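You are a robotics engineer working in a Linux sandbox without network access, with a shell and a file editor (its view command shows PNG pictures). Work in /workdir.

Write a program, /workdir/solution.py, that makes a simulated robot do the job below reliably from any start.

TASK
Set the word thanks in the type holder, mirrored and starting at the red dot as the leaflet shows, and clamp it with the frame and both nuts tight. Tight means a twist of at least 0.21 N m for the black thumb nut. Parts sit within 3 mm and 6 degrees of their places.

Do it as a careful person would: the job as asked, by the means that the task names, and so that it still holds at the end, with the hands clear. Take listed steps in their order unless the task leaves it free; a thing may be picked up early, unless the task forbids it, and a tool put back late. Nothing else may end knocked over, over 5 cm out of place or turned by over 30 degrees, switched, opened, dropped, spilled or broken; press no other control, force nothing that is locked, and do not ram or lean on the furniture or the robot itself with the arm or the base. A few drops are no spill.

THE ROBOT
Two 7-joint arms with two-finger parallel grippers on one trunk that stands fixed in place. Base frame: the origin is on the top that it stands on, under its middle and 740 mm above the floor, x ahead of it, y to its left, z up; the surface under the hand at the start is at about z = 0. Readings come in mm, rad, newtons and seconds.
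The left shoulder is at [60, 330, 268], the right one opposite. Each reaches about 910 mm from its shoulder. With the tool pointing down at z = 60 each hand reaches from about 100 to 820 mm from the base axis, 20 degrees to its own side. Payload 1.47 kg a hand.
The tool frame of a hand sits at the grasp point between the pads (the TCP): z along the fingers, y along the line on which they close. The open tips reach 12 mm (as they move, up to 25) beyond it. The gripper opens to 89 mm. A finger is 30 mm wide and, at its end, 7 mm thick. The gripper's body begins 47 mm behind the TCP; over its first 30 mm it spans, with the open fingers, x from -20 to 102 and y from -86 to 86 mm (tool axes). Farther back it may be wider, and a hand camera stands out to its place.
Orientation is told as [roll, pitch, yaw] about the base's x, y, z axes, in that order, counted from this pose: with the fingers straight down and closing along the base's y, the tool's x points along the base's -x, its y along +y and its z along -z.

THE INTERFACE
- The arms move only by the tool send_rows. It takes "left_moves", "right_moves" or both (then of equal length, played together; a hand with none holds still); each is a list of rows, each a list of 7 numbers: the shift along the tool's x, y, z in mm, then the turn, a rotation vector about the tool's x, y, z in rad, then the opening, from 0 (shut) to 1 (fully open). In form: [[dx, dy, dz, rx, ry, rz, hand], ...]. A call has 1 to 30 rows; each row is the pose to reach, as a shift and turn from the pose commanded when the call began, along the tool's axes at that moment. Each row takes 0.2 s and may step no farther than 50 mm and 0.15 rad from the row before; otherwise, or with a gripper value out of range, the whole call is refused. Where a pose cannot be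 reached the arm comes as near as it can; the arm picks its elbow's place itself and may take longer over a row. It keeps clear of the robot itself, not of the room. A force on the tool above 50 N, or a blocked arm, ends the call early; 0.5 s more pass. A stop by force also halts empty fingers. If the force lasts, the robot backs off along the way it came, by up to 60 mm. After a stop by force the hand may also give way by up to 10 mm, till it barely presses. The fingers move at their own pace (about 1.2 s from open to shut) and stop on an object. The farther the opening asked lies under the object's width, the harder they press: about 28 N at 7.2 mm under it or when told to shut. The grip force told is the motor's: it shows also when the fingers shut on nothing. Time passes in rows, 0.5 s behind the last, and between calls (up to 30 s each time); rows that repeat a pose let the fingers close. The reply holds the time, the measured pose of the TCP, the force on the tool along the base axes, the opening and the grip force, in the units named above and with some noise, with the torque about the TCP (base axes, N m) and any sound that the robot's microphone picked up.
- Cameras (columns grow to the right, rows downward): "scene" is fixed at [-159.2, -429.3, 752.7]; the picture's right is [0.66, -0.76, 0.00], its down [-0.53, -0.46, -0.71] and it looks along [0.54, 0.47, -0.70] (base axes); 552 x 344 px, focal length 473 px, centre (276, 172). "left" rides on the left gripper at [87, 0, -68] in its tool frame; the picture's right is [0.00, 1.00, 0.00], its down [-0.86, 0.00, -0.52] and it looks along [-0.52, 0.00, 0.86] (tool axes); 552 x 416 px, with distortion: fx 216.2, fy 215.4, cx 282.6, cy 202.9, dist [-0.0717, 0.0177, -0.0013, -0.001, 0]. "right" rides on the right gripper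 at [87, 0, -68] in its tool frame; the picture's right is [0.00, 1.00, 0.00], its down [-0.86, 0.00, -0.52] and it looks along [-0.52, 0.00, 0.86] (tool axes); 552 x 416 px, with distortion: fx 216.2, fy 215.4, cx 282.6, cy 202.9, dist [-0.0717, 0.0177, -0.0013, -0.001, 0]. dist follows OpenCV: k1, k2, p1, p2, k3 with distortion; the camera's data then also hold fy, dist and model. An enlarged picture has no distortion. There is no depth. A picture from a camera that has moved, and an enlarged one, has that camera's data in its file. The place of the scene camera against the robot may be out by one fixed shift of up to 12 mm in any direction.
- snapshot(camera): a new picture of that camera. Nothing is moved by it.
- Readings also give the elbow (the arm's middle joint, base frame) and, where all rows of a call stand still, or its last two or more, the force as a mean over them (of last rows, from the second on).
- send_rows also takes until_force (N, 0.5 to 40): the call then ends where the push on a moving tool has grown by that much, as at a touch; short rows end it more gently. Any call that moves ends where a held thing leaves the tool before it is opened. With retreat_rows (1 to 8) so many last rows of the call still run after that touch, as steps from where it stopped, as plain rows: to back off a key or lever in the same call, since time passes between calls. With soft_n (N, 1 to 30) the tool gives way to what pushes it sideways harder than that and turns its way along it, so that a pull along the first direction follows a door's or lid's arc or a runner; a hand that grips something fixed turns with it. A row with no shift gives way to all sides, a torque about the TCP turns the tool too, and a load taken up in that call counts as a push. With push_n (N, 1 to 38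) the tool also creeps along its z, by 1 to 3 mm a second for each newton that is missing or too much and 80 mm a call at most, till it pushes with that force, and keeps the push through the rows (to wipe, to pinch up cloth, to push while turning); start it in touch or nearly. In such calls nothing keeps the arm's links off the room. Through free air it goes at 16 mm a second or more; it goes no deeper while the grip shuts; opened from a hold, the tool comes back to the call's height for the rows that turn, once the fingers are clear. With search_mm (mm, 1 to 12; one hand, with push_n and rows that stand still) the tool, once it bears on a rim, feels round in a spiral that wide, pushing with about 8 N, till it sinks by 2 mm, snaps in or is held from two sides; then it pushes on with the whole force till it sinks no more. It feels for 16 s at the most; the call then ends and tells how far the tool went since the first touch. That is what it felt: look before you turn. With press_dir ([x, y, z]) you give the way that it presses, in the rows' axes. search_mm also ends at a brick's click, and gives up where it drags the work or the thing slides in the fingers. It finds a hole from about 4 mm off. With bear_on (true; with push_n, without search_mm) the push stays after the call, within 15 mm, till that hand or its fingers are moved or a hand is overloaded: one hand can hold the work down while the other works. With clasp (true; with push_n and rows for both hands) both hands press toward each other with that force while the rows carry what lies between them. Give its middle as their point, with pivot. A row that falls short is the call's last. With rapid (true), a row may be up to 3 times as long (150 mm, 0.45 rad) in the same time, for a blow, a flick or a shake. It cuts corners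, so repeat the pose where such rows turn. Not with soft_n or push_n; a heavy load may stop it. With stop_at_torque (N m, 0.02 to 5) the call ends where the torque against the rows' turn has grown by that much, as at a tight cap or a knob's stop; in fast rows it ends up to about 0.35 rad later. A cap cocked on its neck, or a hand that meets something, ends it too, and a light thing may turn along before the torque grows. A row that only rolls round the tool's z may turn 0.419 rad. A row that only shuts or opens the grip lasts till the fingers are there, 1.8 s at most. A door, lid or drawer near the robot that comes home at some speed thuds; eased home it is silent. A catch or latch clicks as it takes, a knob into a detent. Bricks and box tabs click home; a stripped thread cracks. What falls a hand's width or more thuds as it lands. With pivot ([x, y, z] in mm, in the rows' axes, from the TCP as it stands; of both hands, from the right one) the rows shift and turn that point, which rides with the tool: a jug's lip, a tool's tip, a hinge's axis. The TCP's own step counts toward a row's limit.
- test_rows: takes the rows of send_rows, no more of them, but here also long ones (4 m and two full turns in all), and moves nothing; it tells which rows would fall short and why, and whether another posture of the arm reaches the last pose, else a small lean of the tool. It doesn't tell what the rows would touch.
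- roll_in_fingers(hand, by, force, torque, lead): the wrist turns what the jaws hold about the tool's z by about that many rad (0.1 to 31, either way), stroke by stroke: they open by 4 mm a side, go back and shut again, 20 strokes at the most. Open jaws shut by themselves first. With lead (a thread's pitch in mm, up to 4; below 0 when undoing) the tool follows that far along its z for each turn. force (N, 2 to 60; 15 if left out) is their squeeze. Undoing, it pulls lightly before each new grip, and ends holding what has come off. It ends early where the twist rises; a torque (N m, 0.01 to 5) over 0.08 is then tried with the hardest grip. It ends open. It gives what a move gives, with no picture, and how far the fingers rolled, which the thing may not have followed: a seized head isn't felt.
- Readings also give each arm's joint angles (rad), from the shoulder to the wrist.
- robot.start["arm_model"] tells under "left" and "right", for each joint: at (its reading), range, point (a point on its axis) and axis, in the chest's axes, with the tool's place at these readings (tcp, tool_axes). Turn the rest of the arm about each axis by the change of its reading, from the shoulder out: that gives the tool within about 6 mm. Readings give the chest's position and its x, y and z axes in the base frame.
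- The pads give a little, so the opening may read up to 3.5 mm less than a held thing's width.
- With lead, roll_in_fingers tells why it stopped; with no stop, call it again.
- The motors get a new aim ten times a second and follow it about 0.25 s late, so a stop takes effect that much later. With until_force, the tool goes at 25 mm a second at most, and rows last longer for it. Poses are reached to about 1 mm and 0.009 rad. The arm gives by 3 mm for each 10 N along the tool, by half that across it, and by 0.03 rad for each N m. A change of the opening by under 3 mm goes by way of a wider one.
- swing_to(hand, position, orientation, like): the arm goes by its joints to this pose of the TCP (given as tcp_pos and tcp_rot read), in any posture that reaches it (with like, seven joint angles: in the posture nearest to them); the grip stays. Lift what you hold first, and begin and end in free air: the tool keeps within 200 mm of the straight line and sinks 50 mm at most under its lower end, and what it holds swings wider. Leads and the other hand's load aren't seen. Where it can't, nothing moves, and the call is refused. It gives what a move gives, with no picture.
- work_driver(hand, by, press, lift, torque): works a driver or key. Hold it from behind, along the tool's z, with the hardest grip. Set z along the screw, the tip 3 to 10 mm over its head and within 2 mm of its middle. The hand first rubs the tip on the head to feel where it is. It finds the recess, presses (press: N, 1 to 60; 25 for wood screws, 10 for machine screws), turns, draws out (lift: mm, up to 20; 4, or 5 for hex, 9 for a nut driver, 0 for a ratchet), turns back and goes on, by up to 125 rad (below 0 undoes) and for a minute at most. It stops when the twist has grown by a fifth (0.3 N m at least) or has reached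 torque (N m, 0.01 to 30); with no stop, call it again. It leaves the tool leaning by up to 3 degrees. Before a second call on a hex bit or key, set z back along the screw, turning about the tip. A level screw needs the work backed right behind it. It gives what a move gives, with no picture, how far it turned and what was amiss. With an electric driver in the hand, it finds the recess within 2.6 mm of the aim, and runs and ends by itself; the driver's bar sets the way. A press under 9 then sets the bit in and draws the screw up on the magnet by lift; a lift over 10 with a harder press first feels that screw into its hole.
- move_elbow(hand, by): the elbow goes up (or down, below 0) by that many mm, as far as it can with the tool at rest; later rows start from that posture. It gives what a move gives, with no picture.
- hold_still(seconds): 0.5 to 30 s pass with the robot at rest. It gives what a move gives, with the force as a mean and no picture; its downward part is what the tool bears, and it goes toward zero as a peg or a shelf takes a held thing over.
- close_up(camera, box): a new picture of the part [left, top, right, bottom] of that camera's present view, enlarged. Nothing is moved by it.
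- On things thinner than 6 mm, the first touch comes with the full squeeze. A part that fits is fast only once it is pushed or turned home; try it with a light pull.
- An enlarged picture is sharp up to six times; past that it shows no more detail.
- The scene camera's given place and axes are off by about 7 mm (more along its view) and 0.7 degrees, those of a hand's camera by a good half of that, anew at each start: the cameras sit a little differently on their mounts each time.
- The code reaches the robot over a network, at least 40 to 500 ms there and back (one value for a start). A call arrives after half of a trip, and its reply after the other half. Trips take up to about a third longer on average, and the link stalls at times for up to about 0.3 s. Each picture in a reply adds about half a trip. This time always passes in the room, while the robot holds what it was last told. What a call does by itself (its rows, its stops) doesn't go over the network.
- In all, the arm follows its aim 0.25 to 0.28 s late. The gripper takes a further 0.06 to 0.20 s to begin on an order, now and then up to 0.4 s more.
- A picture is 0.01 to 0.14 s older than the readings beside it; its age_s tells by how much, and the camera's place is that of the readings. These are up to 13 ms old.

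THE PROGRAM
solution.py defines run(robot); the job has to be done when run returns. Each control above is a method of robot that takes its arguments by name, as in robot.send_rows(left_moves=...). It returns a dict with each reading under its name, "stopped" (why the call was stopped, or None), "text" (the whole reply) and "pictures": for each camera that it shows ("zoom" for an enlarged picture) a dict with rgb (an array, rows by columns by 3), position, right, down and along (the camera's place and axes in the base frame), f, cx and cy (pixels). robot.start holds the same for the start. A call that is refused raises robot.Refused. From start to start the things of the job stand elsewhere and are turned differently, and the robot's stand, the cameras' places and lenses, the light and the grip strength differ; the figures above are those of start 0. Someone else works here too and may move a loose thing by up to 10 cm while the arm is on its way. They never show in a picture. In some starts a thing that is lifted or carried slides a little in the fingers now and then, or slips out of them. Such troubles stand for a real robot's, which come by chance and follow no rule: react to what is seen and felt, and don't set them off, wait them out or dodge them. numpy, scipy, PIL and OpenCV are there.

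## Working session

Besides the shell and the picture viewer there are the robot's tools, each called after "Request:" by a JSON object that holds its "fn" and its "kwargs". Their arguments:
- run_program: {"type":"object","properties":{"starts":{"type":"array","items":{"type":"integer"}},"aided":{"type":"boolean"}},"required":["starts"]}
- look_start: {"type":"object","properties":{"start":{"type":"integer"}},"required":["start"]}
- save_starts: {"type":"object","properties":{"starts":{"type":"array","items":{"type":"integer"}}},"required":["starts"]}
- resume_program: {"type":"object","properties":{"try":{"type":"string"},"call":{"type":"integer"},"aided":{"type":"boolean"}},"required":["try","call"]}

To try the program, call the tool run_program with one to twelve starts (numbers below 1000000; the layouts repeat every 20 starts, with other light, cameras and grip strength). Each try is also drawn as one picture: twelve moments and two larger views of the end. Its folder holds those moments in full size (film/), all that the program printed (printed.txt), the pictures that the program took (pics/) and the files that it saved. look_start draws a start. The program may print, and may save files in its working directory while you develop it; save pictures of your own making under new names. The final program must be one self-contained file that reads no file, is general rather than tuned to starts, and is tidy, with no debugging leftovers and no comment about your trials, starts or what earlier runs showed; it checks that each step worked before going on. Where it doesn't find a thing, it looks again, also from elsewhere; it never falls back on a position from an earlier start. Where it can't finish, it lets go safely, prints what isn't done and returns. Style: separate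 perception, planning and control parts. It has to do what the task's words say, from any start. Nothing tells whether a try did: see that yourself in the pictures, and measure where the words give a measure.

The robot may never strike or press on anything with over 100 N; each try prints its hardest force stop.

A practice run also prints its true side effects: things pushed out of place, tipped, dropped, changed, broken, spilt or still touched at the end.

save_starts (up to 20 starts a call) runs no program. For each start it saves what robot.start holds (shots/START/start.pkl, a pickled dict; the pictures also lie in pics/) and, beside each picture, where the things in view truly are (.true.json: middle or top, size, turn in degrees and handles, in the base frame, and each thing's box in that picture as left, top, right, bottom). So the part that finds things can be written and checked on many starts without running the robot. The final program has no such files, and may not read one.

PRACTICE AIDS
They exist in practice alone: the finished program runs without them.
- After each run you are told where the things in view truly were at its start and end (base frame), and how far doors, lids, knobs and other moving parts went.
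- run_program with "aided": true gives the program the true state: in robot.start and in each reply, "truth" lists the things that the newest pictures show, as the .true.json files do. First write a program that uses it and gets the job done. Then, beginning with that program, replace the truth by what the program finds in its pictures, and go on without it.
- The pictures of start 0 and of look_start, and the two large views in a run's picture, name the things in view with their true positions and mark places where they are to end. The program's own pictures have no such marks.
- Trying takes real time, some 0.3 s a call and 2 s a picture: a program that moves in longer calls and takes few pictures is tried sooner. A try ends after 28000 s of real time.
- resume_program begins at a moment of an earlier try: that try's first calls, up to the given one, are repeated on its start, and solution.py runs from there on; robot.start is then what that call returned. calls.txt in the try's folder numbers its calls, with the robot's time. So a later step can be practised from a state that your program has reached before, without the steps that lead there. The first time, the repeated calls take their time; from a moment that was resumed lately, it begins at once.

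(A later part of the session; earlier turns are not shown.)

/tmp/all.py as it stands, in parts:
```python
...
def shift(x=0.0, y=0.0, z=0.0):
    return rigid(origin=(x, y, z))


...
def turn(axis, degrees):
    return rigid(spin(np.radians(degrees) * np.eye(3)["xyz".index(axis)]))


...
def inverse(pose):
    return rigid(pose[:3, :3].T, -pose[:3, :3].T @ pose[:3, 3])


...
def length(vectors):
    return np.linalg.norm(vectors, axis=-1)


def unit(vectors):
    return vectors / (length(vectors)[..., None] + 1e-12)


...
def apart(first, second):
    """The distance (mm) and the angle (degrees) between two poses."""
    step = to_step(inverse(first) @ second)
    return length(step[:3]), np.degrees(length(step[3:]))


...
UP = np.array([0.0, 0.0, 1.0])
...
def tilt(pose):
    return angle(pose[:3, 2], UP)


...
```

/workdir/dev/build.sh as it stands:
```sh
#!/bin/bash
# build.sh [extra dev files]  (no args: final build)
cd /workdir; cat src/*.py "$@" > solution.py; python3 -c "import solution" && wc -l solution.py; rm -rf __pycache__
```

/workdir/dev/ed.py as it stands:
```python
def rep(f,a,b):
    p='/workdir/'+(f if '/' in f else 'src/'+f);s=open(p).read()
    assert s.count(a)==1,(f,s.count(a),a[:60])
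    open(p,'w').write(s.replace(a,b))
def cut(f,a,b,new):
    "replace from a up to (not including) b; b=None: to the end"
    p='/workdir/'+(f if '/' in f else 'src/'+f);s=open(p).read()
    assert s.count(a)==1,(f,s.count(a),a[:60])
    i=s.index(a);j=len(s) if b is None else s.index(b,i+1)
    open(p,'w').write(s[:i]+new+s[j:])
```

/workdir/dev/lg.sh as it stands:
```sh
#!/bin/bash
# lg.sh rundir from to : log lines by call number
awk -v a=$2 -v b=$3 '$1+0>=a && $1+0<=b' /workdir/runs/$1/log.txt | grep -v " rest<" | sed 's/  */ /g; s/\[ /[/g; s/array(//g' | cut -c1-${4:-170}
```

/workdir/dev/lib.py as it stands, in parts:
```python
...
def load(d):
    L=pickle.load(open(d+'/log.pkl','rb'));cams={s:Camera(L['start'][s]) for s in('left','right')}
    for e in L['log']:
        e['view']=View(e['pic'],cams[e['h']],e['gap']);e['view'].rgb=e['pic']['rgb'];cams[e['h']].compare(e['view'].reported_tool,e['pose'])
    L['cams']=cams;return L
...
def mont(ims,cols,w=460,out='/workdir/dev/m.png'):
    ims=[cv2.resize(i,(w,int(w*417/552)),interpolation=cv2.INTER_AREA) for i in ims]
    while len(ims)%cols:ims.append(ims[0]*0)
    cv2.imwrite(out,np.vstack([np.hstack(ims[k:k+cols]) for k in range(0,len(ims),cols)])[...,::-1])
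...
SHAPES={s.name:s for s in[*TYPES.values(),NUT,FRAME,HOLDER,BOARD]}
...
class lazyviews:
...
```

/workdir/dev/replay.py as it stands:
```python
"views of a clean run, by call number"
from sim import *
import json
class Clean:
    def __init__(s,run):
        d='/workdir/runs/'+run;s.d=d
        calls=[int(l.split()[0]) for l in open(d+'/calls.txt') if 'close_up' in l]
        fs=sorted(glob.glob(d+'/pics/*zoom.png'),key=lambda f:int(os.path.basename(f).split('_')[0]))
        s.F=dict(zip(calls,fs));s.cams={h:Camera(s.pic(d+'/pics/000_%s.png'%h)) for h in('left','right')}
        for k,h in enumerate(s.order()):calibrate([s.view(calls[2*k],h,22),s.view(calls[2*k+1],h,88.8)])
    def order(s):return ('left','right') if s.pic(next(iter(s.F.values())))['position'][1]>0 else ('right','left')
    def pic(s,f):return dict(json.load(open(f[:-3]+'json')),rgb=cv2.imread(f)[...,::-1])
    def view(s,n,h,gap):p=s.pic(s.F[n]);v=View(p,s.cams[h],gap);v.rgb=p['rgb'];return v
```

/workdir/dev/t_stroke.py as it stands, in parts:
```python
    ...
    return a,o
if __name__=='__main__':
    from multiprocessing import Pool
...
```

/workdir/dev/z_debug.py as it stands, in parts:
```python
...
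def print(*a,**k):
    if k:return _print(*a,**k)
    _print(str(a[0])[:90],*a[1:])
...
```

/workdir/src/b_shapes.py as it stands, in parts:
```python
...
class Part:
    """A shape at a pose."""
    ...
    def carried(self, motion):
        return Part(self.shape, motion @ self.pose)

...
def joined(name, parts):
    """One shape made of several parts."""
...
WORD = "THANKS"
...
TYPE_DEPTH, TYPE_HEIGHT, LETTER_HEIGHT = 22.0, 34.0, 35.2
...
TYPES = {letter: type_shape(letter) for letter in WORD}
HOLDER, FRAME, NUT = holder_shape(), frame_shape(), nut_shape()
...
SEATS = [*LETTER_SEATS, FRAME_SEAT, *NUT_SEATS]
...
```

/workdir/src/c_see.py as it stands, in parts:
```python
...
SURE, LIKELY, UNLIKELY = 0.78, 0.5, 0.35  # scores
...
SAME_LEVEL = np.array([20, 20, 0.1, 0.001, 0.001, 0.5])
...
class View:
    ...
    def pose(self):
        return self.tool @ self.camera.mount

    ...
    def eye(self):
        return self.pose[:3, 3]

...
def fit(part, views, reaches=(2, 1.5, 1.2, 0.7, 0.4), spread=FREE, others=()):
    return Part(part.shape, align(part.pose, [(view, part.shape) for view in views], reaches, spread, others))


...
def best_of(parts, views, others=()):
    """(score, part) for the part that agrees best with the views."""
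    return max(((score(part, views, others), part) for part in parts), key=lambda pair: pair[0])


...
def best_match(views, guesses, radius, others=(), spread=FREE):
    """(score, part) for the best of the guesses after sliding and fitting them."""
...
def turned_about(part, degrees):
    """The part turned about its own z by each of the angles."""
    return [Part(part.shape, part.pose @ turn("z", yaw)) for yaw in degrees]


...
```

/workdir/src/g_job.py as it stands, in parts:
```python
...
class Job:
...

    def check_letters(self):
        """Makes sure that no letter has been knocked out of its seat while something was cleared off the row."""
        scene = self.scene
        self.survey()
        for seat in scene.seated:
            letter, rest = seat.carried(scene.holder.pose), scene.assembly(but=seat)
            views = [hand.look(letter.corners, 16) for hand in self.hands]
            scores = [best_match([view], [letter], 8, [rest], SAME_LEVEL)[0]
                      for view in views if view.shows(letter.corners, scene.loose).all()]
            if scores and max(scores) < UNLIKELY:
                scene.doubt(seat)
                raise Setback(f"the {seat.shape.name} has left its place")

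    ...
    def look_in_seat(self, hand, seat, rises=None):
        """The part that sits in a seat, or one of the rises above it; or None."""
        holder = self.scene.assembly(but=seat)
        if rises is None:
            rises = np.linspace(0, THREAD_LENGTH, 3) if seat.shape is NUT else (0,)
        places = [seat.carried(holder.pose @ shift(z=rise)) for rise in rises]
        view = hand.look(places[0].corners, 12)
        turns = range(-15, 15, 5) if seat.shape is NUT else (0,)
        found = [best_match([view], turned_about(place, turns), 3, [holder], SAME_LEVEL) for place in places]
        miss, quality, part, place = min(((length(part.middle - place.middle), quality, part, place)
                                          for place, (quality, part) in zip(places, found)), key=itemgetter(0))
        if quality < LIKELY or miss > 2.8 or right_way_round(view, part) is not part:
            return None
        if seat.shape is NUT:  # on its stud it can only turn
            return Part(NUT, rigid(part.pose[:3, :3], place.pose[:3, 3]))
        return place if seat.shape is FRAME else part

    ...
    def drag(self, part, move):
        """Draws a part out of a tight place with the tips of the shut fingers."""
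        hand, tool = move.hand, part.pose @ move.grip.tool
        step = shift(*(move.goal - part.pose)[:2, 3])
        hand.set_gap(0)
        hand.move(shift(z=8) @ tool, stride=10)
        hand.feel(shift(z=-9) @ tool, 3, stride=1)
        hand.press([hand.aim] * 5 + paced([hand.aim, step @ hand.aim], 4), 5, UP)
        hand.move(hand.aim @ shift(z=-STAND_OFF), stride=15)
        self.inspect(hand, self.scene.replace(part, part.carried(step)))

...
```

```bash
cd /workdir/dev; ./lg.sh 053_start6 223 240 170 | grep SEE; ./lg.sh 053_start18 257 275 170| grep SEE; sed -n '135,313p' ../src/c_see.py
```

```text
232 SEE measure holder 0.83 [0.6 -0. -0. -0. -0. -0.3] tilt 0.0 cpu 0.1 ('err', [-0.7, 0.8, 1. ]))
233 SEE measure holder 0.81 [0.3 -0.3 -0. 0. -0. -0.2] tilt 0.0 cpu 0.1 ('err', [-0.2, 0.5, 1. ]))
234 SEE look_in_seat letter N 0.61 [-16.9 -1.4 12. -0. -0. 7.9] tilt 0.0 cpu 0.0 ('err', [6. , 0.8, -4. ]))
235 SEE look_in_seat letter N 0.62 [-14.2 -2.7 12. -0. 0. -12.2] tilt 0.0 cpu 0.0 ('err', [6.6, 3.7, -4. ]))
236 SEE inspect frame 0.98 [404.7 40.8 18. 0. 0. 90.1] tilt 0.0 cpu 0.3 ('err', [-0.3, 0.8, -0.5]))
237 SEE find_small_things letter K 0.96 [374.8 300.3 7.9 0. -0. 38.4] tilt 0.0 cpu 0.4 ('err', [-0.2, 1.3, -0.1]))
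238 SEE find_small_things letter S 0.97 [307.7 312.3 7.7 0. -0. 5.8] tilt 0.0 cpu 0.3 ('err', [-0.3, 1.3, -0.3]))
239 SEE find_small_things nut 0.89 [338.7 -179.2 8. 0. 0. 13.3] tilt 0.0 cpu 0.1 ('err', [0.7, -0.2, -0. ]))
240 SEE find_small_things nut 0.85 [350.9 -57.6 7.8 -0. -0. 14.4] tilt 0.0 cpu 0.1 ('err', [0.9, 0.4, -0.2]))
268 SEE measure holder 0.75 [-0.3 0.2 0.1 0. -0. 0.1] tilt 0.0 cpu 0.1 ('err', [-0.3, 0.1, 1. ]))
269 SEE measure holder 0.82 [-0.1 -0.4 0.2 -0. 0. 0.2] tilt 0.0 cpu 0.1 ('err', [0.3, 0.3, 1.1]))
270 SEE look_in_seat letter K 0.00 [-36.9 2.1 12. 0. 0. 0. ] tilt 0.0 cpu 0.0 ('err', [-7.6, -2.5, -4.9]))
271 SEE look_in_seat letter K 0.67 [-35. 0.9 12. 0. 0. 1. ] tilt 0.0 cpu 0.0 ('err', [-6.3, -0.6, -4.9]))
272 SEE inspect frame 0.75 [356.1 -10.3 14.3 -2.4 -0.8 89.8] tilt 2.3 cpu 3.1 ('err', [1. , -0.3, -4.2]))
273 SEE find_small_things letter S 0.92 [111.8 239. 8.1 117.7 18.5 -117.7] tilt 90.0 cpu 0.7 ('err', [-1.4, -0.3, 0.1]))
274 SEE find_small_things nut 0.87 [313.8 -244.9 8. -0. -0. 2.8] tilt 0.0 cpu 0.2 ('err', [0.8, -0.9, -0. ]))
275 SEE find_small_things nut 0.87 [297.5 -154.7 8. -0. -0. 11.9] tilt 0.0 cpu 0.2 ('err', [0.5, -0.7, -0. ]))
    weights = weights * np.where(outline, 1, edges[:, 10])
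    for solid in part.shape.solids:
        weights[solid.hides(places, eye, -0.03)] = 0
    bulge = np.where(outline[:, None], across * np.sign(agreement)[:, None], outward)
    places = places + edges[:, 9:10] * (bulge - np.sqrt(2) * outward)
    keep = weights > 0.1
    return places[keep], along[keep], weights[keep]


class Matches:
    """For each visible edge sample of a part, the nearby edge in a view, as a plane of sight."""

    LEAST_CONTRAST = 0.02

    def __init__(self, view, part, others, reach):
        places, along, weights = facing_edges(part, view.eye)
        points = moved(part.pose, places)
        seen = view.shows(points, others) if part.shape.solids else view.inside(view.pixels(points))
        self.view, self.places, self.expected = view, places[seen], weights[seen]
        self.weights, self.planes, self.pixel = np.zeros(0), np.zeros((0, 3)), 1.0
        if not seen.any():
            return
        pixels = view.pixels(points[seen])
        tangents = unit(view.pixels(moved(part.pose, self.places + 0.1 * along[seen])) - pixels)
        normals = tangents[:, ::-1] * (1, -1)
        self.pixel = moved(inverse(view.pose), points[seen])[:, 2].mean() / view.focal
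        offsets, contrast = self.strongest_steps(pixels, tangents, normals, max(2.0, reach / self.pixel))
        rays = at_height((pixels + offsets[:, None] * normals - view.centre) / view.focal, 1)
        self.planes = unit(np.cross(rays, at_height(tangents, 0)))
        self.weights = self.expected * ramp(contrast, self.LEAST_CONTRAST, 2.5 * self.LEAST_CONTRAST)

    def strongest_steps(self, pixels, tangents, normals, reach):
        steps = 0.5 * np.arange(-int(2 * reach) - 2, int(2 * reach) + 3)
        lines = pixels[:, None] + steps[None, :, None] * normals[:, None]
        profiles = np.mean([sample(self.view.colours, lines + k * tangents[:, None]) for k in (-2, 0, 2)], 0)
        profiles /= profiles.mean(1, keepdims=True) + 0.15 * self.view.brightness + 1
        slopes = length(profiles[:, 2:] - profiles[:, :-2])
        before, here, after, steps = slopes[:, :-2], slopes[:, 1:-1], slopes[:, 2:], steps[2:-2]
        merit = np.sqrt(here) * (here > before) * (here >= after) * np.exp(-(steps / reach) ** 2)
        best = np.arange(len(pixels)), merit.argmax(1)
        bend = before[best] - 2 * here[best] + after[best] - 1e-9
        fraction = (0.5 * (before[best] - after[best]) / bend).clip(-1, 1)
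        return steps[best[1]] + 0.5 * fraction, here[best] * (merit[best] > 0)

    def misses(self, pose):
        """How far each sample lies off its plane, and how that changes with the pose."""
        relative = inverse(self.view.pose) @ pose
        planes = self.planes @ relative[:3, :3]
        return (moved(relative, self.places) * self.planes).sum(1), np.c_[planes, np.cross(self.places, planes)]

    def share(self, pose):
        """The share of the expected edges that is found in place."""
        close = ramp(abs(self.misses(pose)[0]) / max(0.3, self.pixel), 1.5, 0.8)
        return float(self.weights @ close / (self.expected.sum() + 3))


def align(start, sights, reaches, spread, others=()):
    """The pose near a start that lays the shape of each (view, shape) onto its edges."""
    pose, stiffness = start, (EDGE_NOISE / np.asarray(spread)) ** 2
    for reach in reaches:
        found = [Matches(view, Part(shape, pose), others, reach) for view, shape in sights]
        for _ in range(4):
            curvature, pull = np.diag(stiffness), stiffness * to_step(inverse(start) @ pose)
            for matches in found:
                misses, slopes = matches.misses(pose)
                scale = max(0.15, reach / 3, 0.5 * matches.pixel)
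                weights = matches.weights / (1 + (misses / scale) ** 2) / max(1, 2.5 * matches.pixel) ** 2
                curvature += slopes.T * weights @ slopes
                pull += slopes.T @ (weights * misses)
            pose = pose @ from_step(-np.linalg.solve(curvature, pull))
    return pose


def fit(part, views, reaches=(2, 1.5, 1.2, 0.7, 0.4), spread=FREE, others=()):
    return Part(part.shape, align(part.pose, [(view, part.shape) for view in views], reaches, spread, others))


def score(part, views, others=()):
    """From 0 to 1, how well a part's edges and colours agree with the views."""
    return float(np.mean([Matches(view, part, others, 0.6).share(part.pose) * colour_score(view, part, others)
                          for view in views]))


def edge_maps(view, centre, half, cell, bins):
    """For each direction, how strong an edge the view shows over a level square."""
    steps = np.arange(-half, half + 1) * cell
    pixels = view.pixels(grid(steps, steps, [0]) + centre).reshape(len(steps), len(steps), 2)
    blur = 0.4 * cell * view.focal / length(view.eye - centre)
    flat = sample(cv2.GaussianBlur(view.shades, (0, 0), blur), pixels)
    along_x, along_y = (cv2.Sobel(flat, -1, *order) / 8 for order in ((0, 1), (1, 0)))
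    doubled = ((along_x + 1j * along_y) ** 2).sum(-1)
    strength, phase = view.inside(pixels) * abs(doubled) / (abs(doubled) + 0.04 ** 2), np.angle(doubled)
    return np.float32([cv2.GaussianBlur(strength * (np.cos(phase - 2 * np.pi * k / bins).clip(0) ** 2 - 0.15),
                                        (0, 0), 0.8) for k in range(bins)])


def sweep(views, guesses, radius, cell, peaks=1):
    """Slides each guessed part over a level square; gives (merit, part) for its best places."""
    bins, slide = 12, int(radius / cell)
    centre = np.mean([guess.middle for guess in guesses], 0)
    stretch = np.clip(1.2 / unit(views[0].eye - centre)[2], 1.5, 4) if guesses[0].shape.radius < 30 else 1.5
    half = slide + int(stretch * guesses[0].shape.radius / cell) + 4
    windows = [np.lib.stride_tricks.sliding_window_view(edge_maps(view, centre, half, cell, bins),
                                                        (2 * slide + 1,) * 2, (1, 2)) for view in views]
    eyes, results = [view.eye for view in views], []
    for guess in guesses:
        merits = 0
        for eye, window in zip(eyes, windows):
            places, along, weights = (values[::2] for values in facing_edges(guess, eye))
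            rays = moved(guess.pose, np.array([places, places + 0.1 * along])) - eye
            spots, ahead = (rays * (centre[2] - eye[2]) / rays[..., 2:] + eye - centre)[..., :2]
            normal = np.arctan2(*(ahead - spots).T[::-1]) + np.pi / 2
            cells = (np.round(spots / cell).astype(int) + half - slide).clip(0, 2 * (half - slide))
            patches = window[np.round(normal / np.pi * bins).astype(int) % bins, cells[:, 0], cells[:, 1]]
            merits = merits + np.tensordot(np.float32(weights), patches, 1) / (weights.sum() + 10)
        for _ in range(peaks):
            row, column = np.unravel_index(merits.argmax(), merits.shape)
            results.append((float(merits.max()), guess.carried(shift((row - slide) * cell, (column - slide) * cell))))
            cv2.circle(merits, (int(column), int(row)), int(45 / cell), 0, -1)
    return results


def leaders(candidates, count):
    """The best of (merit, part), leaving out near copies."""
    chosen = []
    for _, part in sorted(candidates, key=lambda candidate: -candidate[0]):
        if not any(near(part.pose, other.pose, 8, 14) for other in chosen):
            chosen.append(part)
        if len(chosen) == count:
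            break
    return chosen


def calibrate(finger_views):
    """Finds the camera's place on its tool from views of the fingers."""
    view = finger_views[0]
    guesses = [Part(finger_outline(view.gap), shift(z=height) @ view.tool) for height in range(-12, 13, 2)]
    fingers = leaders(sweep([view], guesses, 16, 0.4), 1)[0]
    sights = [(view, finger_outline(view.gap)) for view in finger_views]
    view.camera.mount = inverse(align(fingers.pose, sights, (1, 1, 0.6, 0.4), MOUNT_SPREAD)) @ view.pose


def best_of(parts, views, others=()):
    """(score, part) for the part that agrees best with the views."""
    return max(((score(part, views, others), part) for part in parts), key=lambda pair: pair[0])


def find_board(views):
    guesses = [Part(BOARD, shift(*WORK_MIDDLE) @ turn("z", yaw)) for yaw in range(-12, 13)]
    return best_of([fit(part, views, (6, 4, 3, 2), SAME_LEVEL) for part in leaders(sweep(views, guesses, 220, 4), 3)],
                   views)


def spot_bars(views, shape, first):
    """Likely places of the holder or the frame in wide views, level with a first pose and within half a turn of it."""
    guesses = [Part(shape, shift(*WORK_MIDDLE) @ first @ yaw) for yaw in yaws(3, 180)]
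    parts = [fit(part, views, (4, 3, 2), SAME_LEVEL) for part in leaders(sweep(views, guesses, 300, 3, 3), 8)]
    return sorted(parts, key=lambda part: -score(part, views))


def top_view(view, height):
    """Points 2 mm apart at a height over the table, and their colours in a view."""
    points = grid(np.arange(0, 640, 2), np.arange(-640, 640, 2), [height]).reshape(320, 640, 3)
    return points, sample(np.uint8(view.colours), view.pixels(points))


def spot_blue_bars(view, known):
    """Level frames laid over the largest blue patches of a wide view."""
    points, flat = top_view(view, 25)
    blue = likeness("blue", flat, view.brightness) > 0.9
    blue[blue] = view.shows(points[blue], known, 4)
    blue = cv2.morphologyEx(np.uint8(blue), cv2.MORPH_OPEN, np.ones((3, 3)))
    patches = blue * cv2.connectedComponents(cv2.dilate(blue, np.ones((15, 15))))[1]
    for patch, size in Counter(patches[patches > 0]).most_common(2):
        middle, sides, yaw = cv2.minAreaRect(np.float32(points[patches == patch, :2]))
        if size > 300:
            yield Part(FRAME, shift(*middle, 25 - FRAME_HEIGHT) @ turn("z", yaw + 90 * np.argmax(sides)))
```

```bash
cd /workdir/dev; sed -n '313,500p' ../src/c_see.py
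```

```text
def spot_small_things(view, known):
    """Places where a wide view shows a spot that stands out from the surface round it."""
    points, flat = top_view(view, 18)
    ratio = np.log((flat + 12.0) / (cv2.medianBlur(flat, 51) + 12.0))
    spots = (ratio[..., 2] < -0.6) | (ratio[..., 2] - ratio[..., 0] < -0.35)
    spots = cv2.morphologyEx(np.uint8(spots), cv2.MORPH_CLOSE, np.ones((5, 5)))
    spots[spots > 0] = view.shows(points[spots > 0], known, 4)
    share = cv2.GaussianBlur(np.float32(cv2.morphologyEx(spots, cv2.MORPH_OPEN, np.ones((5, 5)))), (0, 0), 5)
    peaks = (share == cv2.dilate(share, np.ones((15, 15)))) & (share > 0.2)
    return points[peaks][np.argsort(-share[peaks])]


def rested(shape, attitude, place, floor):
    """A part in an attitude with its middle over a place and its lowest corner on the floor."""
    pose = attitude @ shift(*-shape.middle)
    return Part(shape, shift(*place[:2], floor - Part(shape, pose).lowest) @ pose)


def upright_attitudes(shape):
    return yaws(10, 360 / shape.symmetry)


def fallen_attitudes(shape):
    if shape is NUT:
        return [yaw @ turn("x", 90) for yaw in yaws(10)] + [yaw @ turn("x", 180) for yaw in yaws(10, 30)]
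    falls = [turn("y", 90), turn("x", 103), turn("x", 180), turn("y", -90), turn("x", -103)]
    return [yaw @ fall for fall in falls[:3 if shape.symmetry == 2 else 5] for yaw in yaws(10)]


def leaning_attitudes(shape):
    """The attitudes in which a part may lie on another or lean against it."""
    rolls = np.arange(0, 181 if shape.symmetry > 1 else 360, 22.5)
    leans = [turn("x", roll) for roll in rolls]
    if shape is not NUT:
        leans += [lean for roll in rolls if roll % 180 for lean in (turn("y", roll), turn("y", 90) @ turn("z", roll))]
    return [yaw @ lean for lean in leans for yaw in yaws(12)]


def brink(board, place):
    """The point of the board's upper edge next to a place, with x pointing off the board."""
    sides = [board.pose @ turn("z", 90 * k) @ shift(BOARD_HALF[k % 2], 0, BOARD_TOP) for k in range(4)]
    side = max(sides, key=lambda side: moved(inverse(side), place)[0])
    return side @ shift(y=moved(inverse(side), place)[1])


def beyond_board(board, place):
    return moved(inverse(brink(board, place)), place)[0]


def tipped(part, board):
    """A part that stands level with the board's top, tipped over its edge down to the table."""
    hinge = brink(board, part.middle)
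    points = moved(inverse(hinge) @ part.pose, part.shape.cloud)
    lean = np.degrees(np.arcsin(BOARD_TOP / points[points[:, 2] < 0.5, 0].max(initial=2 * BOARD_TOP)))
    return Part(part.shape, hinge @ turn("y", lean) @ inverse(hinge) @ part.pose)


def ways_to_rest(shape, attitude, place, board):
    beyond = beyond_board(board, place)
    ways = [rested(shape, attitude, place, BOARD_TOP * (beyond < 5))]
    if -12 < beyond < 30:
        ways += [tipped(rested(shape, attitude, moved(brink(board, place), (out, 0, 0)), BOARD_TOP), board)
                 for out in (1, 9)]
    return ways


def best_match(views, guesses, radius, others=(), spread=FREE):
    """(score, part) for the best of the guesses after sliding and fitting them."""
    cell = min(1.0, 0.5 + guesses[0].shape.radius / 100)
    parts = leaders(sweep(views, guesses, radius, cell), 3 + len(guesses) // 200)
    parts = [fit(part, views, spread=spread, others=others) for part in parts]
    if guesses[0].shape is FRAME:  # few edges tell its place along its length
        parts += [fit(Part(FRAME, parts[0].pose @ shift(x)), views, (1, 0.7, 0.4), spread, others)
                  for x in range(-5, 6)]
    return best_of(parts, views, others)


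def turned_about(part, degrees):
    """The part turned about its own z by each of the angles."""
    return [Part(part.shape, part.pose @ turn("z", yaw)) for yaw in degrees]


def settle_holder(views, rough, board, others=()):
    """(score, part) for the holder near a rough place: on the board, on the table or leaning."""
    def rests(part):
        level = Part(part.shape, shift(*part.middle[:2], BOARD_TOP) @ heading(part.pose))
        drift = (level.middle - tipped(level, board).middle)[:2]
        return [level, tipped(level.carried(shift(*drift)), board), level.carried(shift(z=-BOARD_TOP))]

    found, beyond = [], [beyond_board(board, place) for place in (rough.middle, *rough.corners)]
    for way in np.flatnonzero([beyond[0] < 15, beyond[0] > -15, min(beyond) > -15]):
        part = best_match(views, turned_about(rests(rough)[way], np.arange(-4, 5)), 10, others, SAME_LEVEL)[1]
        found.append(fit(rests(part)[way], views, (1.2, 0.7, 0.4), SAME_LEVEL, others))
    return best_of(found, views, others)


def seen_in_fingers(view, load):
    """(score, part) for a held part, in the tool's frame. A slide counts only where it fits clearly better."""
    def merit(part):
        step = (part.middle - held.middle) @ view.tool[:3, :3]
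        change = length(step) + apart(part.pose, held.pose)[1] / 3
        return score(part, [view]) - abs(step[1]) / 10 - 0.08 * ramp(change, 2, 4)

    def slid(roll):
        slides = [shift(z=15) @ turn("y", roll * 22 / load.shape.radius) @ shift(z=sag - 15) for sag in (0, 4, 8)]
        return best_match([view], [square.carried(view.tool @ slide) for slide in slides], 8, spread=between_pads)[1]

    square = max(load.twins(), key=lambda twin: abs(twin.pose[1, 1]))
    held = square.carried(view.tool)
    between_pads = np.r_[FREE[:3], np.where(abs(square.pose[1, :3]) > 0.9, FREE[3:], 0.003)]
    starts = [part.carried(shift(*depth * unit(part.middle - view.eye)))
              for part in (held, max(map(slid, range(-32, 33, 8)), key=merit)) for depth in range(-8, 9, 2)]
    part = max((fit(start, [view], (1, 0.7, 0.4), between_pads) for start in starts), key=merit)
    return merit(part), most_like(load.pose, part.carried(inverse(view.tool)).twins())


def dot_redness(view, holder):
    """How red the view is where the holder's dot should be."""
    points = moved(holder.pose, grid(np.arange(-2.5, 3), np.arange(-2.5, 3), [0]) + RED_DOT)
    return float(likeness("red", sample(view.colours, view.pixels(points)[None]), view.brightness).mean())


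def right_way_round(view, part):
    """A nut and its overturned double have the same outline; the rim of the collar tells them apart."""
    facing = unit(view.eye - part.middle) @ part.pose[:3, 2]
    if part.shape is not NUT or abs(facing) < 0.6:
        return part
    double = fit(Part(NUT, part.pose @ shift(z=NUT_HEIGHT + COLLAR_HEIGHT) @ turn("x", 180)), [view])
    top_first, collar_first = (part, double) if facing > 0 else (double, part)
    return collar_first if score(Part(COLLAR, collar_first.pose), [view]) > 0.4 else top_first


def grounded(part, eye, supports):
    """One view tells depth and tilt poorly. So a nearly level part is levelled, and a part is slid
    along the line of sight until it rests on a support or the table; None where it nowhere does."""
    sight = part.middle - eye
    steepest = max((sign * axis for axis in part.pose[:3, :3].T for sign in (1, -1)), key=itemgetter(2))
    if angle(steepest, UP) < 200 / part.shape.radius:
        part = part.carried(rigid(spin(np.cross(steepest, UP)), part.middle) @ shift(*-part.middle))
    shares = np.linspace(-1, 1, 101) * (4 / length(sight) if part.shape is FRAME else 0.05)
    sunk = np.array([clearance(part.carried(shift(*share * sight)), supports) < 0 for share in shares])
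    contacts = shares[1:][sunk[1:] > sunk[:-1]]
    return part.carried(shift(*min(contacts, key=abs) * sight)) if len(contacts) else None


def small_guesses(place, eye, scene):
    """Rounds of guesses for a type or nut: upright, fallen, and then in any attitude on other things."""
    shapes = scene.unaccounted()
    for attitudes in (upright_attitudes, fallen_attitudes):
        yield [[way for attitude in attitudes(shape) for way in ways_to_rest(shape, attitude, place, scene.board)]
               for shape in shapes]
    spots = [eye + (place - eye) * (height - eye[2]) / (place - eye)[2] for height in (22, 46, 70)]
    yield [[Part(shape, shift(*spot) @ attitude @ shift(*-shape.middle)) for attitude in leaning_attitudes(shape)]
           for shape in shapes[:3] for spot in spots]


def frame_guesses(rough):
    """Rounds of guesses for the frame: much like a rough pose, and then leaning in any way."""
    yield [[guess.carried(shift(z=rise)) for guess in turned_about(rough, range(-3, 4)) for rise in (-5, 0, 5)]]
    leans = grid(np.arange(-9, 10, 3), np.arange(-12, 13, 4), np.arange(-70, 71, 14))
    yield [[Part(FRAME, shift(*rough.middle[:2], height) @ heading(rough.pose) @ turn("z", yaw) @ turn("y", pitch)
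                 @ turn("x", roll)) for yaw, pitch, roll in leans] for height in (15, 30, 45)]


def edge_on(view, part):
    """Whether a view looks along the frame's plane, and so cannot tell where within that plane it is."""
    return part.shape is FRAME and abs(unit(view.eye - part.middle) @ part.pose[:3, 2]) < 0.2


def recognise(view, rounds, scene):
    """(score, part) for the best match among rounds of guesses; it stops after a round with a sure one."""
    found = []
    for rank, groups in enumerate(rounds):
        for guesses in groups:
            quality, part = best_match([view], guesses, 18, scene.things())
            part = right_way_round(view, part)
            resting = grounded(part, view.eye, [scene.board, *scene.fixtures, *scene.things()])
            doubts = 0.02 * rank ** 2 + 0.15 * (not resting) + 0.5 * edge_on(view, part)
            found.append((quality - doubts, resting or part))
        if max(found, key=itemgetter(0))[0] > SURE - 0.06 * rank:
            break
    return max(found, key=itemgetter(0))


class Scene:
    """What is known of the things on the table."""
```

```bash
cd /workdir/dev; cat > t_tip.py <<'E'
from lib import *
import re
def lean(view,part,others):
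    mid=shift(z=LETTER_HEIGHT)
    sight=unit(view.eye-part.middle)
    starts=[Part(part.shape,shift(*d*sight)@part.pose@mid@turn('x',r)@inverse(mid)) for r in(-20,20) for d in (0,5)]
    return best_of([fit(p,[view],others=others) for p in starts],[view],others)
def one(run):
    E=[e for e in pickle.load(open('/workdir/runs/%s/seen.pkl'%run,'rb'))];V=lazyviews(run);out=[]
    H=None
    for e in E:
        if e['name']=='holder':H=e['pose']
        if e['who']=='look_in_seat' and 'letter' in e['name'] and e['q']>0.5:
            k=WORD.index(e['name'][-1]);hold=Part(joined('holder',[Part(HOLDER,np.eye(4)),*SEATS[:k]]),H)
            v=V[e['n']];p=Part(SHAPES[e['name']],e['pose']);q,t=lean(v,p,[hold]);rel=inverse(H@SEATS[k].pose)
            out.append('%s %d %s d%.0f q%.2f miss%.1f yaw%.1f | lean q%.2f tilt%.0f %s'%(run,e['n'],e['name'][-1],length(v.eye-p.middle),e['q'],*apart(rel@p.pose,np.eye(4)),q,tilt(rel@t.pose),'REJECT' if q>e['q'] and tilt(rel@t.pose)>10 else ''))
    return out
if __name__=='__main__':
    from multiprocessing import Pool
    runs=[os.path.basename(d) for p in('053','046','039') for d in glob.glob('/workdir/runs/%s_*'%p)]
    for o in Pool(2).imap(one,runs):print('\n'.join(o),flush=True)
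E
time python3 t_tip.py > tip.txt; wc -l tip.txt; grep REJECT tip.txt; echo; sort -k5 tip.txt | head -14; echo; awk '{if(substr($4,2)+0>220)print}' tip.txt; echo; awk '{if(substr($7,4)+0>2.5||substr($6,5)+0>2)print}' tip.txt
```

```text
184 tip.txt
053_start10 205 N d334 q0.70 miss14.4 yaw3.2 | lean q0.95 tilt19 REJECT
053_start6 234 N d368 q0.61 miss2.5 yaw7.8 | lean q0.97 tilt20 REJECT
053_start6 235 N d409 q0.62 miss2.3 yaw12.2 | lean q0.96 tilt20 REJECT
053_start18 271 K d337 q0.67 miss1.0 yaw1.0 | lean q0.96 tilt20 REJECT
053_start0 95 H d337 q0.71 miss4.1 yaw1.5 | lean q0.97 tilt18 REJECT
039_start114 294 N d186 q0.67 miss3.3 yaw3.1 | lean q0.75 tilt15 REJECT

053_start6 234 N d368 q0.61 miss2.5 yaw7.8 | lean q0.97 tilt20 REJECT
053_start6 235 N d409 q0.62 miss2.3 yaw12.2 | lean q0.96 tilt20 REJECT
053_start18 271 K d337 q0.67 miss1.0 yaw1.0 | lean q0.96 tilt20 REJECT
039_start114 294 N d186 q0.67 miss3.3 yaw3.1 | lean q0.75 tilt15 REJECT
053_start10 205 N d334 q0.70 miss14.4 yaw3.2 | lean q0.95 tilt19 REJECT
053_start0 95 H d337 q0.71 miss4.1 yaw1.5 | lean q0.97 tilt18 REJECT
039_start106 237 A d189 q0.82 miss1.3 yaw0.0 | lean q0.53 tilt18 
046_start136 187 A d191 q0.84 miss0.2 yaw0.2 | lean q0.51 tilt19 
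046_start124 198 A d182 q0.84 miss0.6 yaw0.1 | lean q0.63 tilt18 
039_start106 399 K d191 q0.84 miss1.0 yaw0.1 | lean q0.54 tilt18 
053_start0 225 K d176 q0.84 miss1.0 yaw0.1 | lean q0.55 tilt18 
046_start120 193 K d178 q0.84 miss1.1 yaw0.0 | lean q0.57 tilt18 
053_start0 282 S d175 q0.85 miss1.0 yaw0.5 | lean q0.49 tilt19 
053_start10 175 A d182 q0.85 miss1.5 yaw0.1 | lean q0.59 tilt18 

053_start10 205 N d334 q0.70 miss14.4 yaw3.2 | lean q0.95 tilt19 REJECT
053_start6 234 N d368 q0.61 miss2.5 yaw7.8 | lean q0.97 tilt20 REJECT
053_start6 235 N d409 q0.62 miss2.3 yaw12.2 | lean q0.96 tilt20 REJECT
053_start18 271 K d337 q0.67 miss1.0 yaw1.0 | lean q0.96 tilt20 REJECT
053_start0 95 H d337 q0.71 miss4.1 yaw1.5 | lean q0.97 tilt18 REJECT
039_start114 306 N d339 q0.96 miss1.6 yaw0.2 | lean q0.82 tilt18 

053_start10 205 N d334 q0.70 miss14.4 yaw3.2 | lean q0.95 tilt19 REJECT
053_start6 234 N d368 q0.61 miss2.5 yaw7.8 | lean q0.97 tilt20 REJECT
053_start6 235 N d409 q0.62 miss2.3 yaw12.2 | lean q0.96 tilt20 REJECT
053_start0 95 H d337 q0.71 miss4.1 yaw1.5 | lean q0.97 tilt18 REJECT
039_start113 110 H d186 q0.96 miss2.2 yaw0.4 | lean q0.50 tilt19 
039_start114 294 N d186 q0.67 miss3.3 yaw3.1 | lean q0.75 tilt15 REJECT
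real	0m8.475s
user	0m15.161s
sys	0m0.292s
```

```bash
cd /workdir/dev; python3 - <<'E'
exec(open('/workdir/dev/ed.py').read())
rep('c_see.py','''def seen_in_fingers(view, load):''','''def seen_in_holder(view, guesses, radius, holder):
    """(score, part) for a part that stands level in the holder. A type with its foot up on a wall scores nothing."""
    quality, part = best_match([view], guesses, radius, [holder], SAME_LEVEL)
    if part.shape in TYPES.values():
        rolls = [shift(z=LETTER_HEIGHT) @ turn("x", roll) @ shift(z=-LETTER_HEIGHT) for roll in (-20, 20)]
        rival, leaning = best_of([fit(Part(part.shape, part.pose @ roll), [view], others=[holder]) for roll in rolls],
                                 [view], [holder])
        if rival > max(quality, LIKELY) and apart(leaning.pose, part.pose)[1] > 10:
            return 0.0, leaning
    return quality, part


def seen_in_fingers(view, load):''')
rep('g_job.py','''            scores = [best_match([view], [letter], 8, [rest], SAME_LEVEL)[0]
''','''            scores = [seen_in_holder(view, [letter], 8, rest)[0]
''')
rep('g_job.py','''best_match([view], turned_about(place, turns), 3, [holder], SAME_LEVEL) for''','''seen_in_holder(view, turned_about(place, turns), 3, holder) for''')
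E
cat > t_tip2.py <<'E'
from lib import *
def one(run):
    E=[e for e in pickle.load(open('/workdir/runs/%s/seen.pkl'%run,'rb'))];V=lazyviews(run);out=[]
    H=None
    for e in E:
        if e['name']=='holder':H=e['pose']
        if e['who'] in('look_in_seat','check_letters') and 'letter' in e['name'] and e['q']>0.35:
            k=WORD.index(e['name'][-1]);hold=Part(joined('holder',[Part(HOLDER,np.eye(4)),*SEATS[:k],*(SEATS[k+1:6] if e['who'][0]=='c' else [])]),H)
            v=V[e['n']];p=Part(SHAPES[e['name']],e['pose']);q,t=seen_in_holder(v,[SEATS[k].carried(H)],3,hold)
            out.append('%s %d %s %s q%.2f new %.2f'%(run,e['n'],e['who'],e['name'][-1],e['q'],q))
    return out
if __name__=='__main__':
    from multiprocessing import Pool
    runs=[os.path.basename(d) for p in('053','046','039') for d in glob.glob('/workdir/runs/%s_*'%p)]
    for o in Pool(2).imap(one,runs):print('\n'.join(o),flush=True)
E
python3 t_tip2.py > tip2.txt; wc -l tip2.txt; grep -c check_l tip2.txt; grep "new 0.00" tip2.txt; ./lg.sh 053_start3 690 722 230
```

```text
290 tip2.txt
106
053_start15 279 check_letters H q0.97 new 0.00
053_start6 234 look_in_seat N q0.61 new 0.00
053_start6 235 look_in_seat N q0.62 new 0.00
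053_start6 950 check_letters N q0.78 new 0.00
053_start6 951 check_letters N q0.37 new 0.00
053_start18 271 look_in_seat K q0.67 new 0.00
053_start18 549 check_letters K q0.39 new 0.00
053_start18 550 check_letters K q0.51 new 0.00
053_start0 95 look_in_seat H q0.71 new 0.00
039_start114 294 look_in_seat N q0.67 new 0.00
692 SEE measure holder 0.71 [0.7 -0.8 0.1 -0. -0.1 0. ] tilt 0.1 cpu 0.1 ('err', [-1.1, -0. , 1.1]))
693 SEE measure holder 0.69 [1.1 -0.4 0. -0. 0. -0.1] tilt 0.0 cpu 0.1 ('err', [-0.7, -0.4, 1.1]))
694 SEE look_in_seat frame 0.18 [-3.7 0.6 24. 0. -0. -0.1] tilt 0.0 cpu 0.2
695 SEE look_in_seat frame 0.17 [4.8 1.3 23.9 0. 0. -0.2] tilt 0.0 cpu 0.2
696 SEE inspect frame 0.74 [257.7 -21.2 24.4 35.9 35.8 85.4] tilt 45.8 cpu 2.6 ('err', [0.5, -1.2, 1.2]))
697 SEE find_small_things nut 0.87 [278.6 -388.8 -0.2 -0. 0. 10.5] tilt 0.0 cpu 0.1 ('err', [-1.4, -1.8, -0.2]))
698 SEE find_small_things nut 0.80 [299.1 -195.5 7.8 0. 0. 15.1] tilt 0.0 cpu 0.1 ('err', [-0.9, -0.5, -0.2]))
698 PLAN frame [259.5 -21.2 26.2] left cost 3.99 w 0 weak 0.00 tooltilt 26 ([297.7, -20.8, 24.4]), 46) cpu 14.4
699 1308 travel<park r [259.9 -239.8 314.9] F [-0.8 0. 0.8] Tz 0.02 gap 89.0 0.0 [0. 2.6 0.5] 
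700 1310 travel<park r [233.3 -324.1 234.7] F [0.7 0. -0.6] Tz 0.0 gap 89.0 0.0 [0. 2.8 0.8] 
701 1312 travel<park r [233.4 -503.8 219.5] F [-0.2 0. 0. ] Tz 0.0 gap 89.0 0.0 [-0. 2.7 0. ] 
702 1314 set_gap<approach l [299.9 169.7 299.9] F [0.4 1.1 -0.3] Tz -0.03 gap 10.3 0.1 
703 1316 follow<travel l [310.6 93. 254.2] F [-0.7 0. 0.2] Tz 0.0 gap 10.3 0.0 
704 1319 follow<travel l [310.2 12. 168.8] F [0.2 0.4 0.8] Tz 0.0 gap 10.3 0.1 
705 1321 follow<travel l [302.9 -21.6 113.6] F [-0.3 -0.3 -0.3] Tz 0.0 gap 10.3 0.0 
707 SEE inspect frame 0.89 [256.7 -20.4 23.5 33.6 33.8 85.1] tilt 43.2 cpu 0.4 ('err', [-0.6, -0.4, 0.3]))
708 1324 set_gap<drag l [302.9 -21.3 113.7] F [-0.4 0.2 1.2] Tz 0.01 gap 0.1 21.1 
709 1326 move<drag l [268.9 -20.5 59.3] F [0.3 0.2 -0.6] Tz 0.03 gap 0.1 20.9 
710 1331 feel<drag l [270. -19.8 42.5] F [0.5 0.6 1. ] Tz 0.01 gap 0.1 20.9 
711 TRUTH blue clamp frame [273. -21. 18.] yaw -90.0 tilt 20
711 1334 press<drag l [289. -21. 40.2] F [0.3 0.2 1.9] Tz -0.03 gap 0.1 0.0 stops so far: 1, the hardest at 50 N | stopped in row 12 (left hand): the force on the tool passed its limit at 50 N (the readings are from after the stop
712 1335 move<drag l [317. -19.6 104.2] F [-0.2 0.1 -0.5] Tz -0.01 gap 0.1 0.0 stops so far: 1, the hardest at 50 N
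714 SEE inspect frame 0.34 [279.5 -23.4 27.5 29.2 29.2 89.1] tilt 37.1 cpu 2.6 ('err', [8. , -2.4, 11.5]))
715 1344 follow<travel l [323.1 9.4 154.5] F [0.4 0.1 0.3] Tz 0.01 gap 0.1 0.0 stops so far: 1, the hardest at 50 N
716 1346 follow<travel l [322.4 46.7 203.3] F [-1.1 -0.6 0.8] Tz 0.02 gap 0.1 0.0 stops so far: 1, the hardest at 50 N
717 1349 follow<travel l [315.8 86. 243.9] F [-0.2 -0.1 0.3] Tz 0.01 gap 0.1 0.0 stops so far: 1, the hardest at 50 N
718 1351 follow<travel l [304.5 126.8 277.6] F [-0.5 0. -0.8] Tz -0.02 gap 0.1 0.0 stops so far: 1, the hardest at 50 N
719 1353 follow<travel l [290.5 161.1 298.7] F [0.2 0.1 0.1] Tz 0.0 gap 0.1 0.0 stops so far: 1, the hardest at 50 N
720 1356 set_gap<survey l [290.7 161.1 298.7] F [-0.4 0.5 0.5] Tz 0.01 gap 88.9 0.1 stops so far: 1, the hardest at 50 N
721 1359 travel<survey r [192.8 -433.8 234.8] F [-0.8 -0.6 -0.4] Tz -0.03 gap 89.0 0.0 [-0. 2.8 0.1] stops so far: 1, the hardest at 50 N
722 1362 travel<survey r [134.4 -250.4 315.1] F [-0.6 0. 0.9] Tz -0.02 gap 89.0 0.1 [0. 2.6 -0.8] stops so far: 1, the hardest at 50 N
```

```bash
cd /workdir/dev; ./lg.sh 053_start15 276 283 150 | grep SEE; python3 - <<'E'
import json
for t in json.load(open('/workdir/shots/0/pics/000_scene.true.json'))['things']:print(t['name'],t['centre'])
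E
cat > /workdir/solution.py <<'E'
import numpy as np
def run(robot):
    def go(rows,**k):
        try:r=robot.send_rows(left_moves=rows,**k)
        except robot.Refused as e:print('REFUSED',e);return
        print(k,r['left_tcp_pos'],r['left_force'],r['stopped'])
    go([[0,0,20*k,0,0,0,0] for k in range(1,11)])
    go([[0,0,4*k,0,0,0,0] for k in range(1,20)],until_force=3)
    go([[0]*7]*5+[[0,-4*k,0,0,0,0,0] for k in range(1,5)],push_n=5,press_dir=[0,0,1],until_force=20)
    go([[0]*7]*10+[[0,4*k,0,0,0,0,0] for k in range(1,6)],push_n=20,press_dir=[0,0,1],until_force=5)
    raise KeyboardInterrupt('probe')
E
```

```text
276 SEE find_small_things nut 0.86 [378.1 -164.5 8.1 -0. 0. -1.4] tilt 0.0 cpu 0.1 ('err', [0.1, 0.5, 0.1]))
278 SEE check_letters letter T 0.94 [58. -1.1 12. -0. 0. 0.3] tilt 0.0 cpu 0.0 ('err', [-1.6, -4.8, -0. ]))
278 SEE check_letters letter T 0.95 [52.6 0. 12. -0. -0. 0.3] tilt 0.0 cpu 0.0 ('err', [-0.4, 0.5, -0. ]))
280 SEE check_letters letter H 0.97 [36.5 -1.4 12. -0. -0. 0.8] tilt 0.0 cpu 0.0 ('err', [-1.9, -4.3, -0. ]))
280 SEE check_letters letter H 0.94 [31.8 -0.2 12. 0. -0. 0.7] tilt 0.0 cpu 0.0 ('err', [-0.6, 0.3, -0. ]))
type holder [322.0, 4.0, 30.0]
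letter t type [357.0, 155.0, 25.0]
letter h type [266.0, -173.0, 25.0]
letter a type [288.0, 214.0, 25.0]
letter n type [331.0, -203.0, 25.0]
letter k type [422.0, 245.0, 25.0]
letter s type [221.0, 236.0, 25.0]
blue clamp frame [447.0, 8.0, 21.0]
black thumb nut [398.0, -148.0, 15.0]
black thumb nut [408.0, -269.0, 15.0]
type project board [362.0, 5.0, 9.0]
leaflet [639.0, -3.0, 133.0]
```

Request:
{"fn": "run_program", "kwargs": {"starts": [0], "aided": true}}

```text
start 0: the program did not end by itself; ended at 11 s after 4 calls; force stops 0; side effects: type board is still touched; picture: runs/056_start0/film.png
truly, at the start (base frame, mm): type holder middle [322.0, 4.0, 30.0], turned -88.0 degrees; letter t type middle [357.0, 155.0, 25.0], turned 7.0 degrees; letter h type middle [266.0, -173.0, 25.0], turned 129.0 degrees; letter a type middle [288.0, 214.0, 25.0], turned 137.0 degrees; letter n type middle [331.0, -203.0, 25.0], turned 18.0 degrees; letter k type middle [422.0, 245.0, 25.0], turned -11.0 degrees; letter s type middle [221.0, 236.0, 25.0], turned -110.0 degrees; blue clamp frame middle [447.0, 8.0, 21.0], turned -88.0 degrees; black thumb nut middle [398.0, -148.0, 15.0], turned 16.0 degrees; black thumb nut middle [408.0, -269.0, 15.0], turned -13.0 degrees; type project board middle [362.0, 5.0, 9.0], turned -88.0 degrees; leaflet middle [639.0, -3.0, 133.0], turned -90.0 degrees
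truly, at the end (base frame, mm): type holder middle [322.0, 4.0, 29.0], turned -88.0 degrees; letter t type middle [357.0, 155.0, 25.0], turned 7.0 degrees; letter h type middle [266.0, -173.0, 25.0], turned 129.0 degrees; letter a type middle [288.0, 214.0, 25.0], turned 137.0 degrees; letter n type middle [331.0, -203.0, 25.0], turned 18.0 degrees; letter k type middle [422.0, 245.0, 25.0], turned -11.0 degrees; letter s type middle [221.0, 236.0, 25.0], turned -110.0 degrees; blue clamp frame middle [447.0, 8.0, 20.0], turned -88.0 degrees; black thumb nut middle [398.0, -148.0, 15.0], turned 16.0 degrees; black thumb nut middle [408.0, -269.0, 15.0], turned -13.0 degrees; type project board middle [362.0, 5.0, 9.0], turned -88.0 degrees; leaflet middle [639.0, -3.0, 133.0], turned -90.0 degrees
{} [383.2, 82.9, 85.0] [0.5, 0.2, 0.3] None
{'until_force': 3} [383.0, 82.3, 32.3] [-1.1, 0.7, -0.3] stopped in row 15 (left hand): the force on the tool changed by as much as was asked; the commanded pose now lies on the row's line, as far along as the tool got
{'push_n': 5, 'press_dir': [0, 0, 1], 'until_force': 20} [382.7, 66.7, 32.4] [-1.2, 2.5, 3.3] None
{'push_n': 20, 'press_dir': [0, 0, 1], 'until_force': 5} [382.2, 66.2, 32.3] [-0.6, -1.3, 1.4] stopped in row 2 (left hand): the force on the tool changed by as much as was asked; the commanded pose now lies on the row's line, as far along as the tool got
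Traceback (most recent call last):
  File "solution.py", line 11, in run
    raise KeyboardInterrupt('probe')
KeyboardInterrupt: probe
```

```bash
cd /workdir/dev; python3 - <<'E'
exec(open('/workdir/dev/ed.py').read())
rep('g_job.py','''step @ hand.aim], 4), 5, UP)''','''step @ hand.aim], 4), 5, UP, until_force=22)''')
E
./build.sh; python3 - <<'E'
from replay import *
for run in('054_start159','054_start153','054_start154','054_start149'):
    C=Clean(run);T={int(l.split()[0]):float(l.split()[1]) for l in open(C.d+'/calls.txt')}
    print(run,[(n,T[n]) for n,f in C.F.items() if json.load(open(f[:-3]+'json'))['f']<230 and n<720])
E
```

```text
2219 solution.py
054_start159 [(20, 32.1), (22, 33.6), (76, 120.0), (78, 121.6), (95, 148.1), (97, 149.7)]
054_start153 [(20, 33.2), (22, 34.8), (223, 356.1), (225, 357.7), (357, 571.9)]
054_start154 [(22, 33.4), (24, 34.5), (58, 89.3), (60, 90.5), (287, 464.9), (289, 466.0)]
054_start149 [(22, 33.2), (24, 34.4), (34, 46.0), (36, 47.2), (114, 163.1), (116, 164.3), (235, 336.5), (237, 337.7), (360, 499.0)]
```

```bash
cd /workdir/dev; sed -n '50,112p' ../runs/054_start159/calls.txt | awk '{printf "%s:%s:%s ", $1,$2,substr($4,1,5)}'; echo; python3 - <<'E'
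from replay import *
ims=[]
for run,a,b in(('054_start159',58,76),('054_start153',200,222),('054_start154',265,286),('054_start149',25,33)):
    C=Clean(run)
    for n in [n for n in C.F if a<=n<b][-3:]:
        im=cv2.imread(C.F[n])[...,::-1].copy();cv2.putText(im,'%s %d'%(run,n),(4,18),0,.6,(255,0,0),2);ims.append(im)
mont(ims,3,520)
E
```

```text
50:71.9:hold_ 51:73.2:send_ 52:74.5:send_ 53:78.7:send_ 54:81.0:send_ 55:83.2:send_ 56:84.4:hold_ 57:84.7:close 58:85.4:close 59:89.8:send_ 60:91.8:send_ 61:93.0:hold_ 62:93.2:close 63:94.7:send_ 64:96.5:send_ 65:98.2:send_ 66:99.6:send_ 67:101.3:send_ 68:102.5:hold_ 69:102.8:close 70:106.3:swing 71:108.0:send_ 72:114.7:swing 73:117.4:swing 74:118.6:swing 75:119.8:hold_ 76:120.0:close 77:121.3:hold_ 78:121.6:close 79:121.9:close 80:122.3:close 81:122.8:close 82:123.2:close 83:124.9:close 84:125.6:close 85:126.8:close 86:128.0:close 87:129.0:close 88:131.3:close 89:132.2:close 90:132.9:close 91:133.4:close 92:143.2:swing 93:146.7:swing 94:147.9:hold_ 95:148.1:close 96:149.5:hold_ 97:149.7:close 98:150.0:close 99:150.4:close 100:150.8:close 101:151.1:close 102:152.6:close 103:153.3:close 104:154.4:close 105:155.4:close 106:156.3:close 107:158.3:close 108:159.1:close 109:159.7:close 110:160.1:close 111:168.5:swing 112:174.4:swing 
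```

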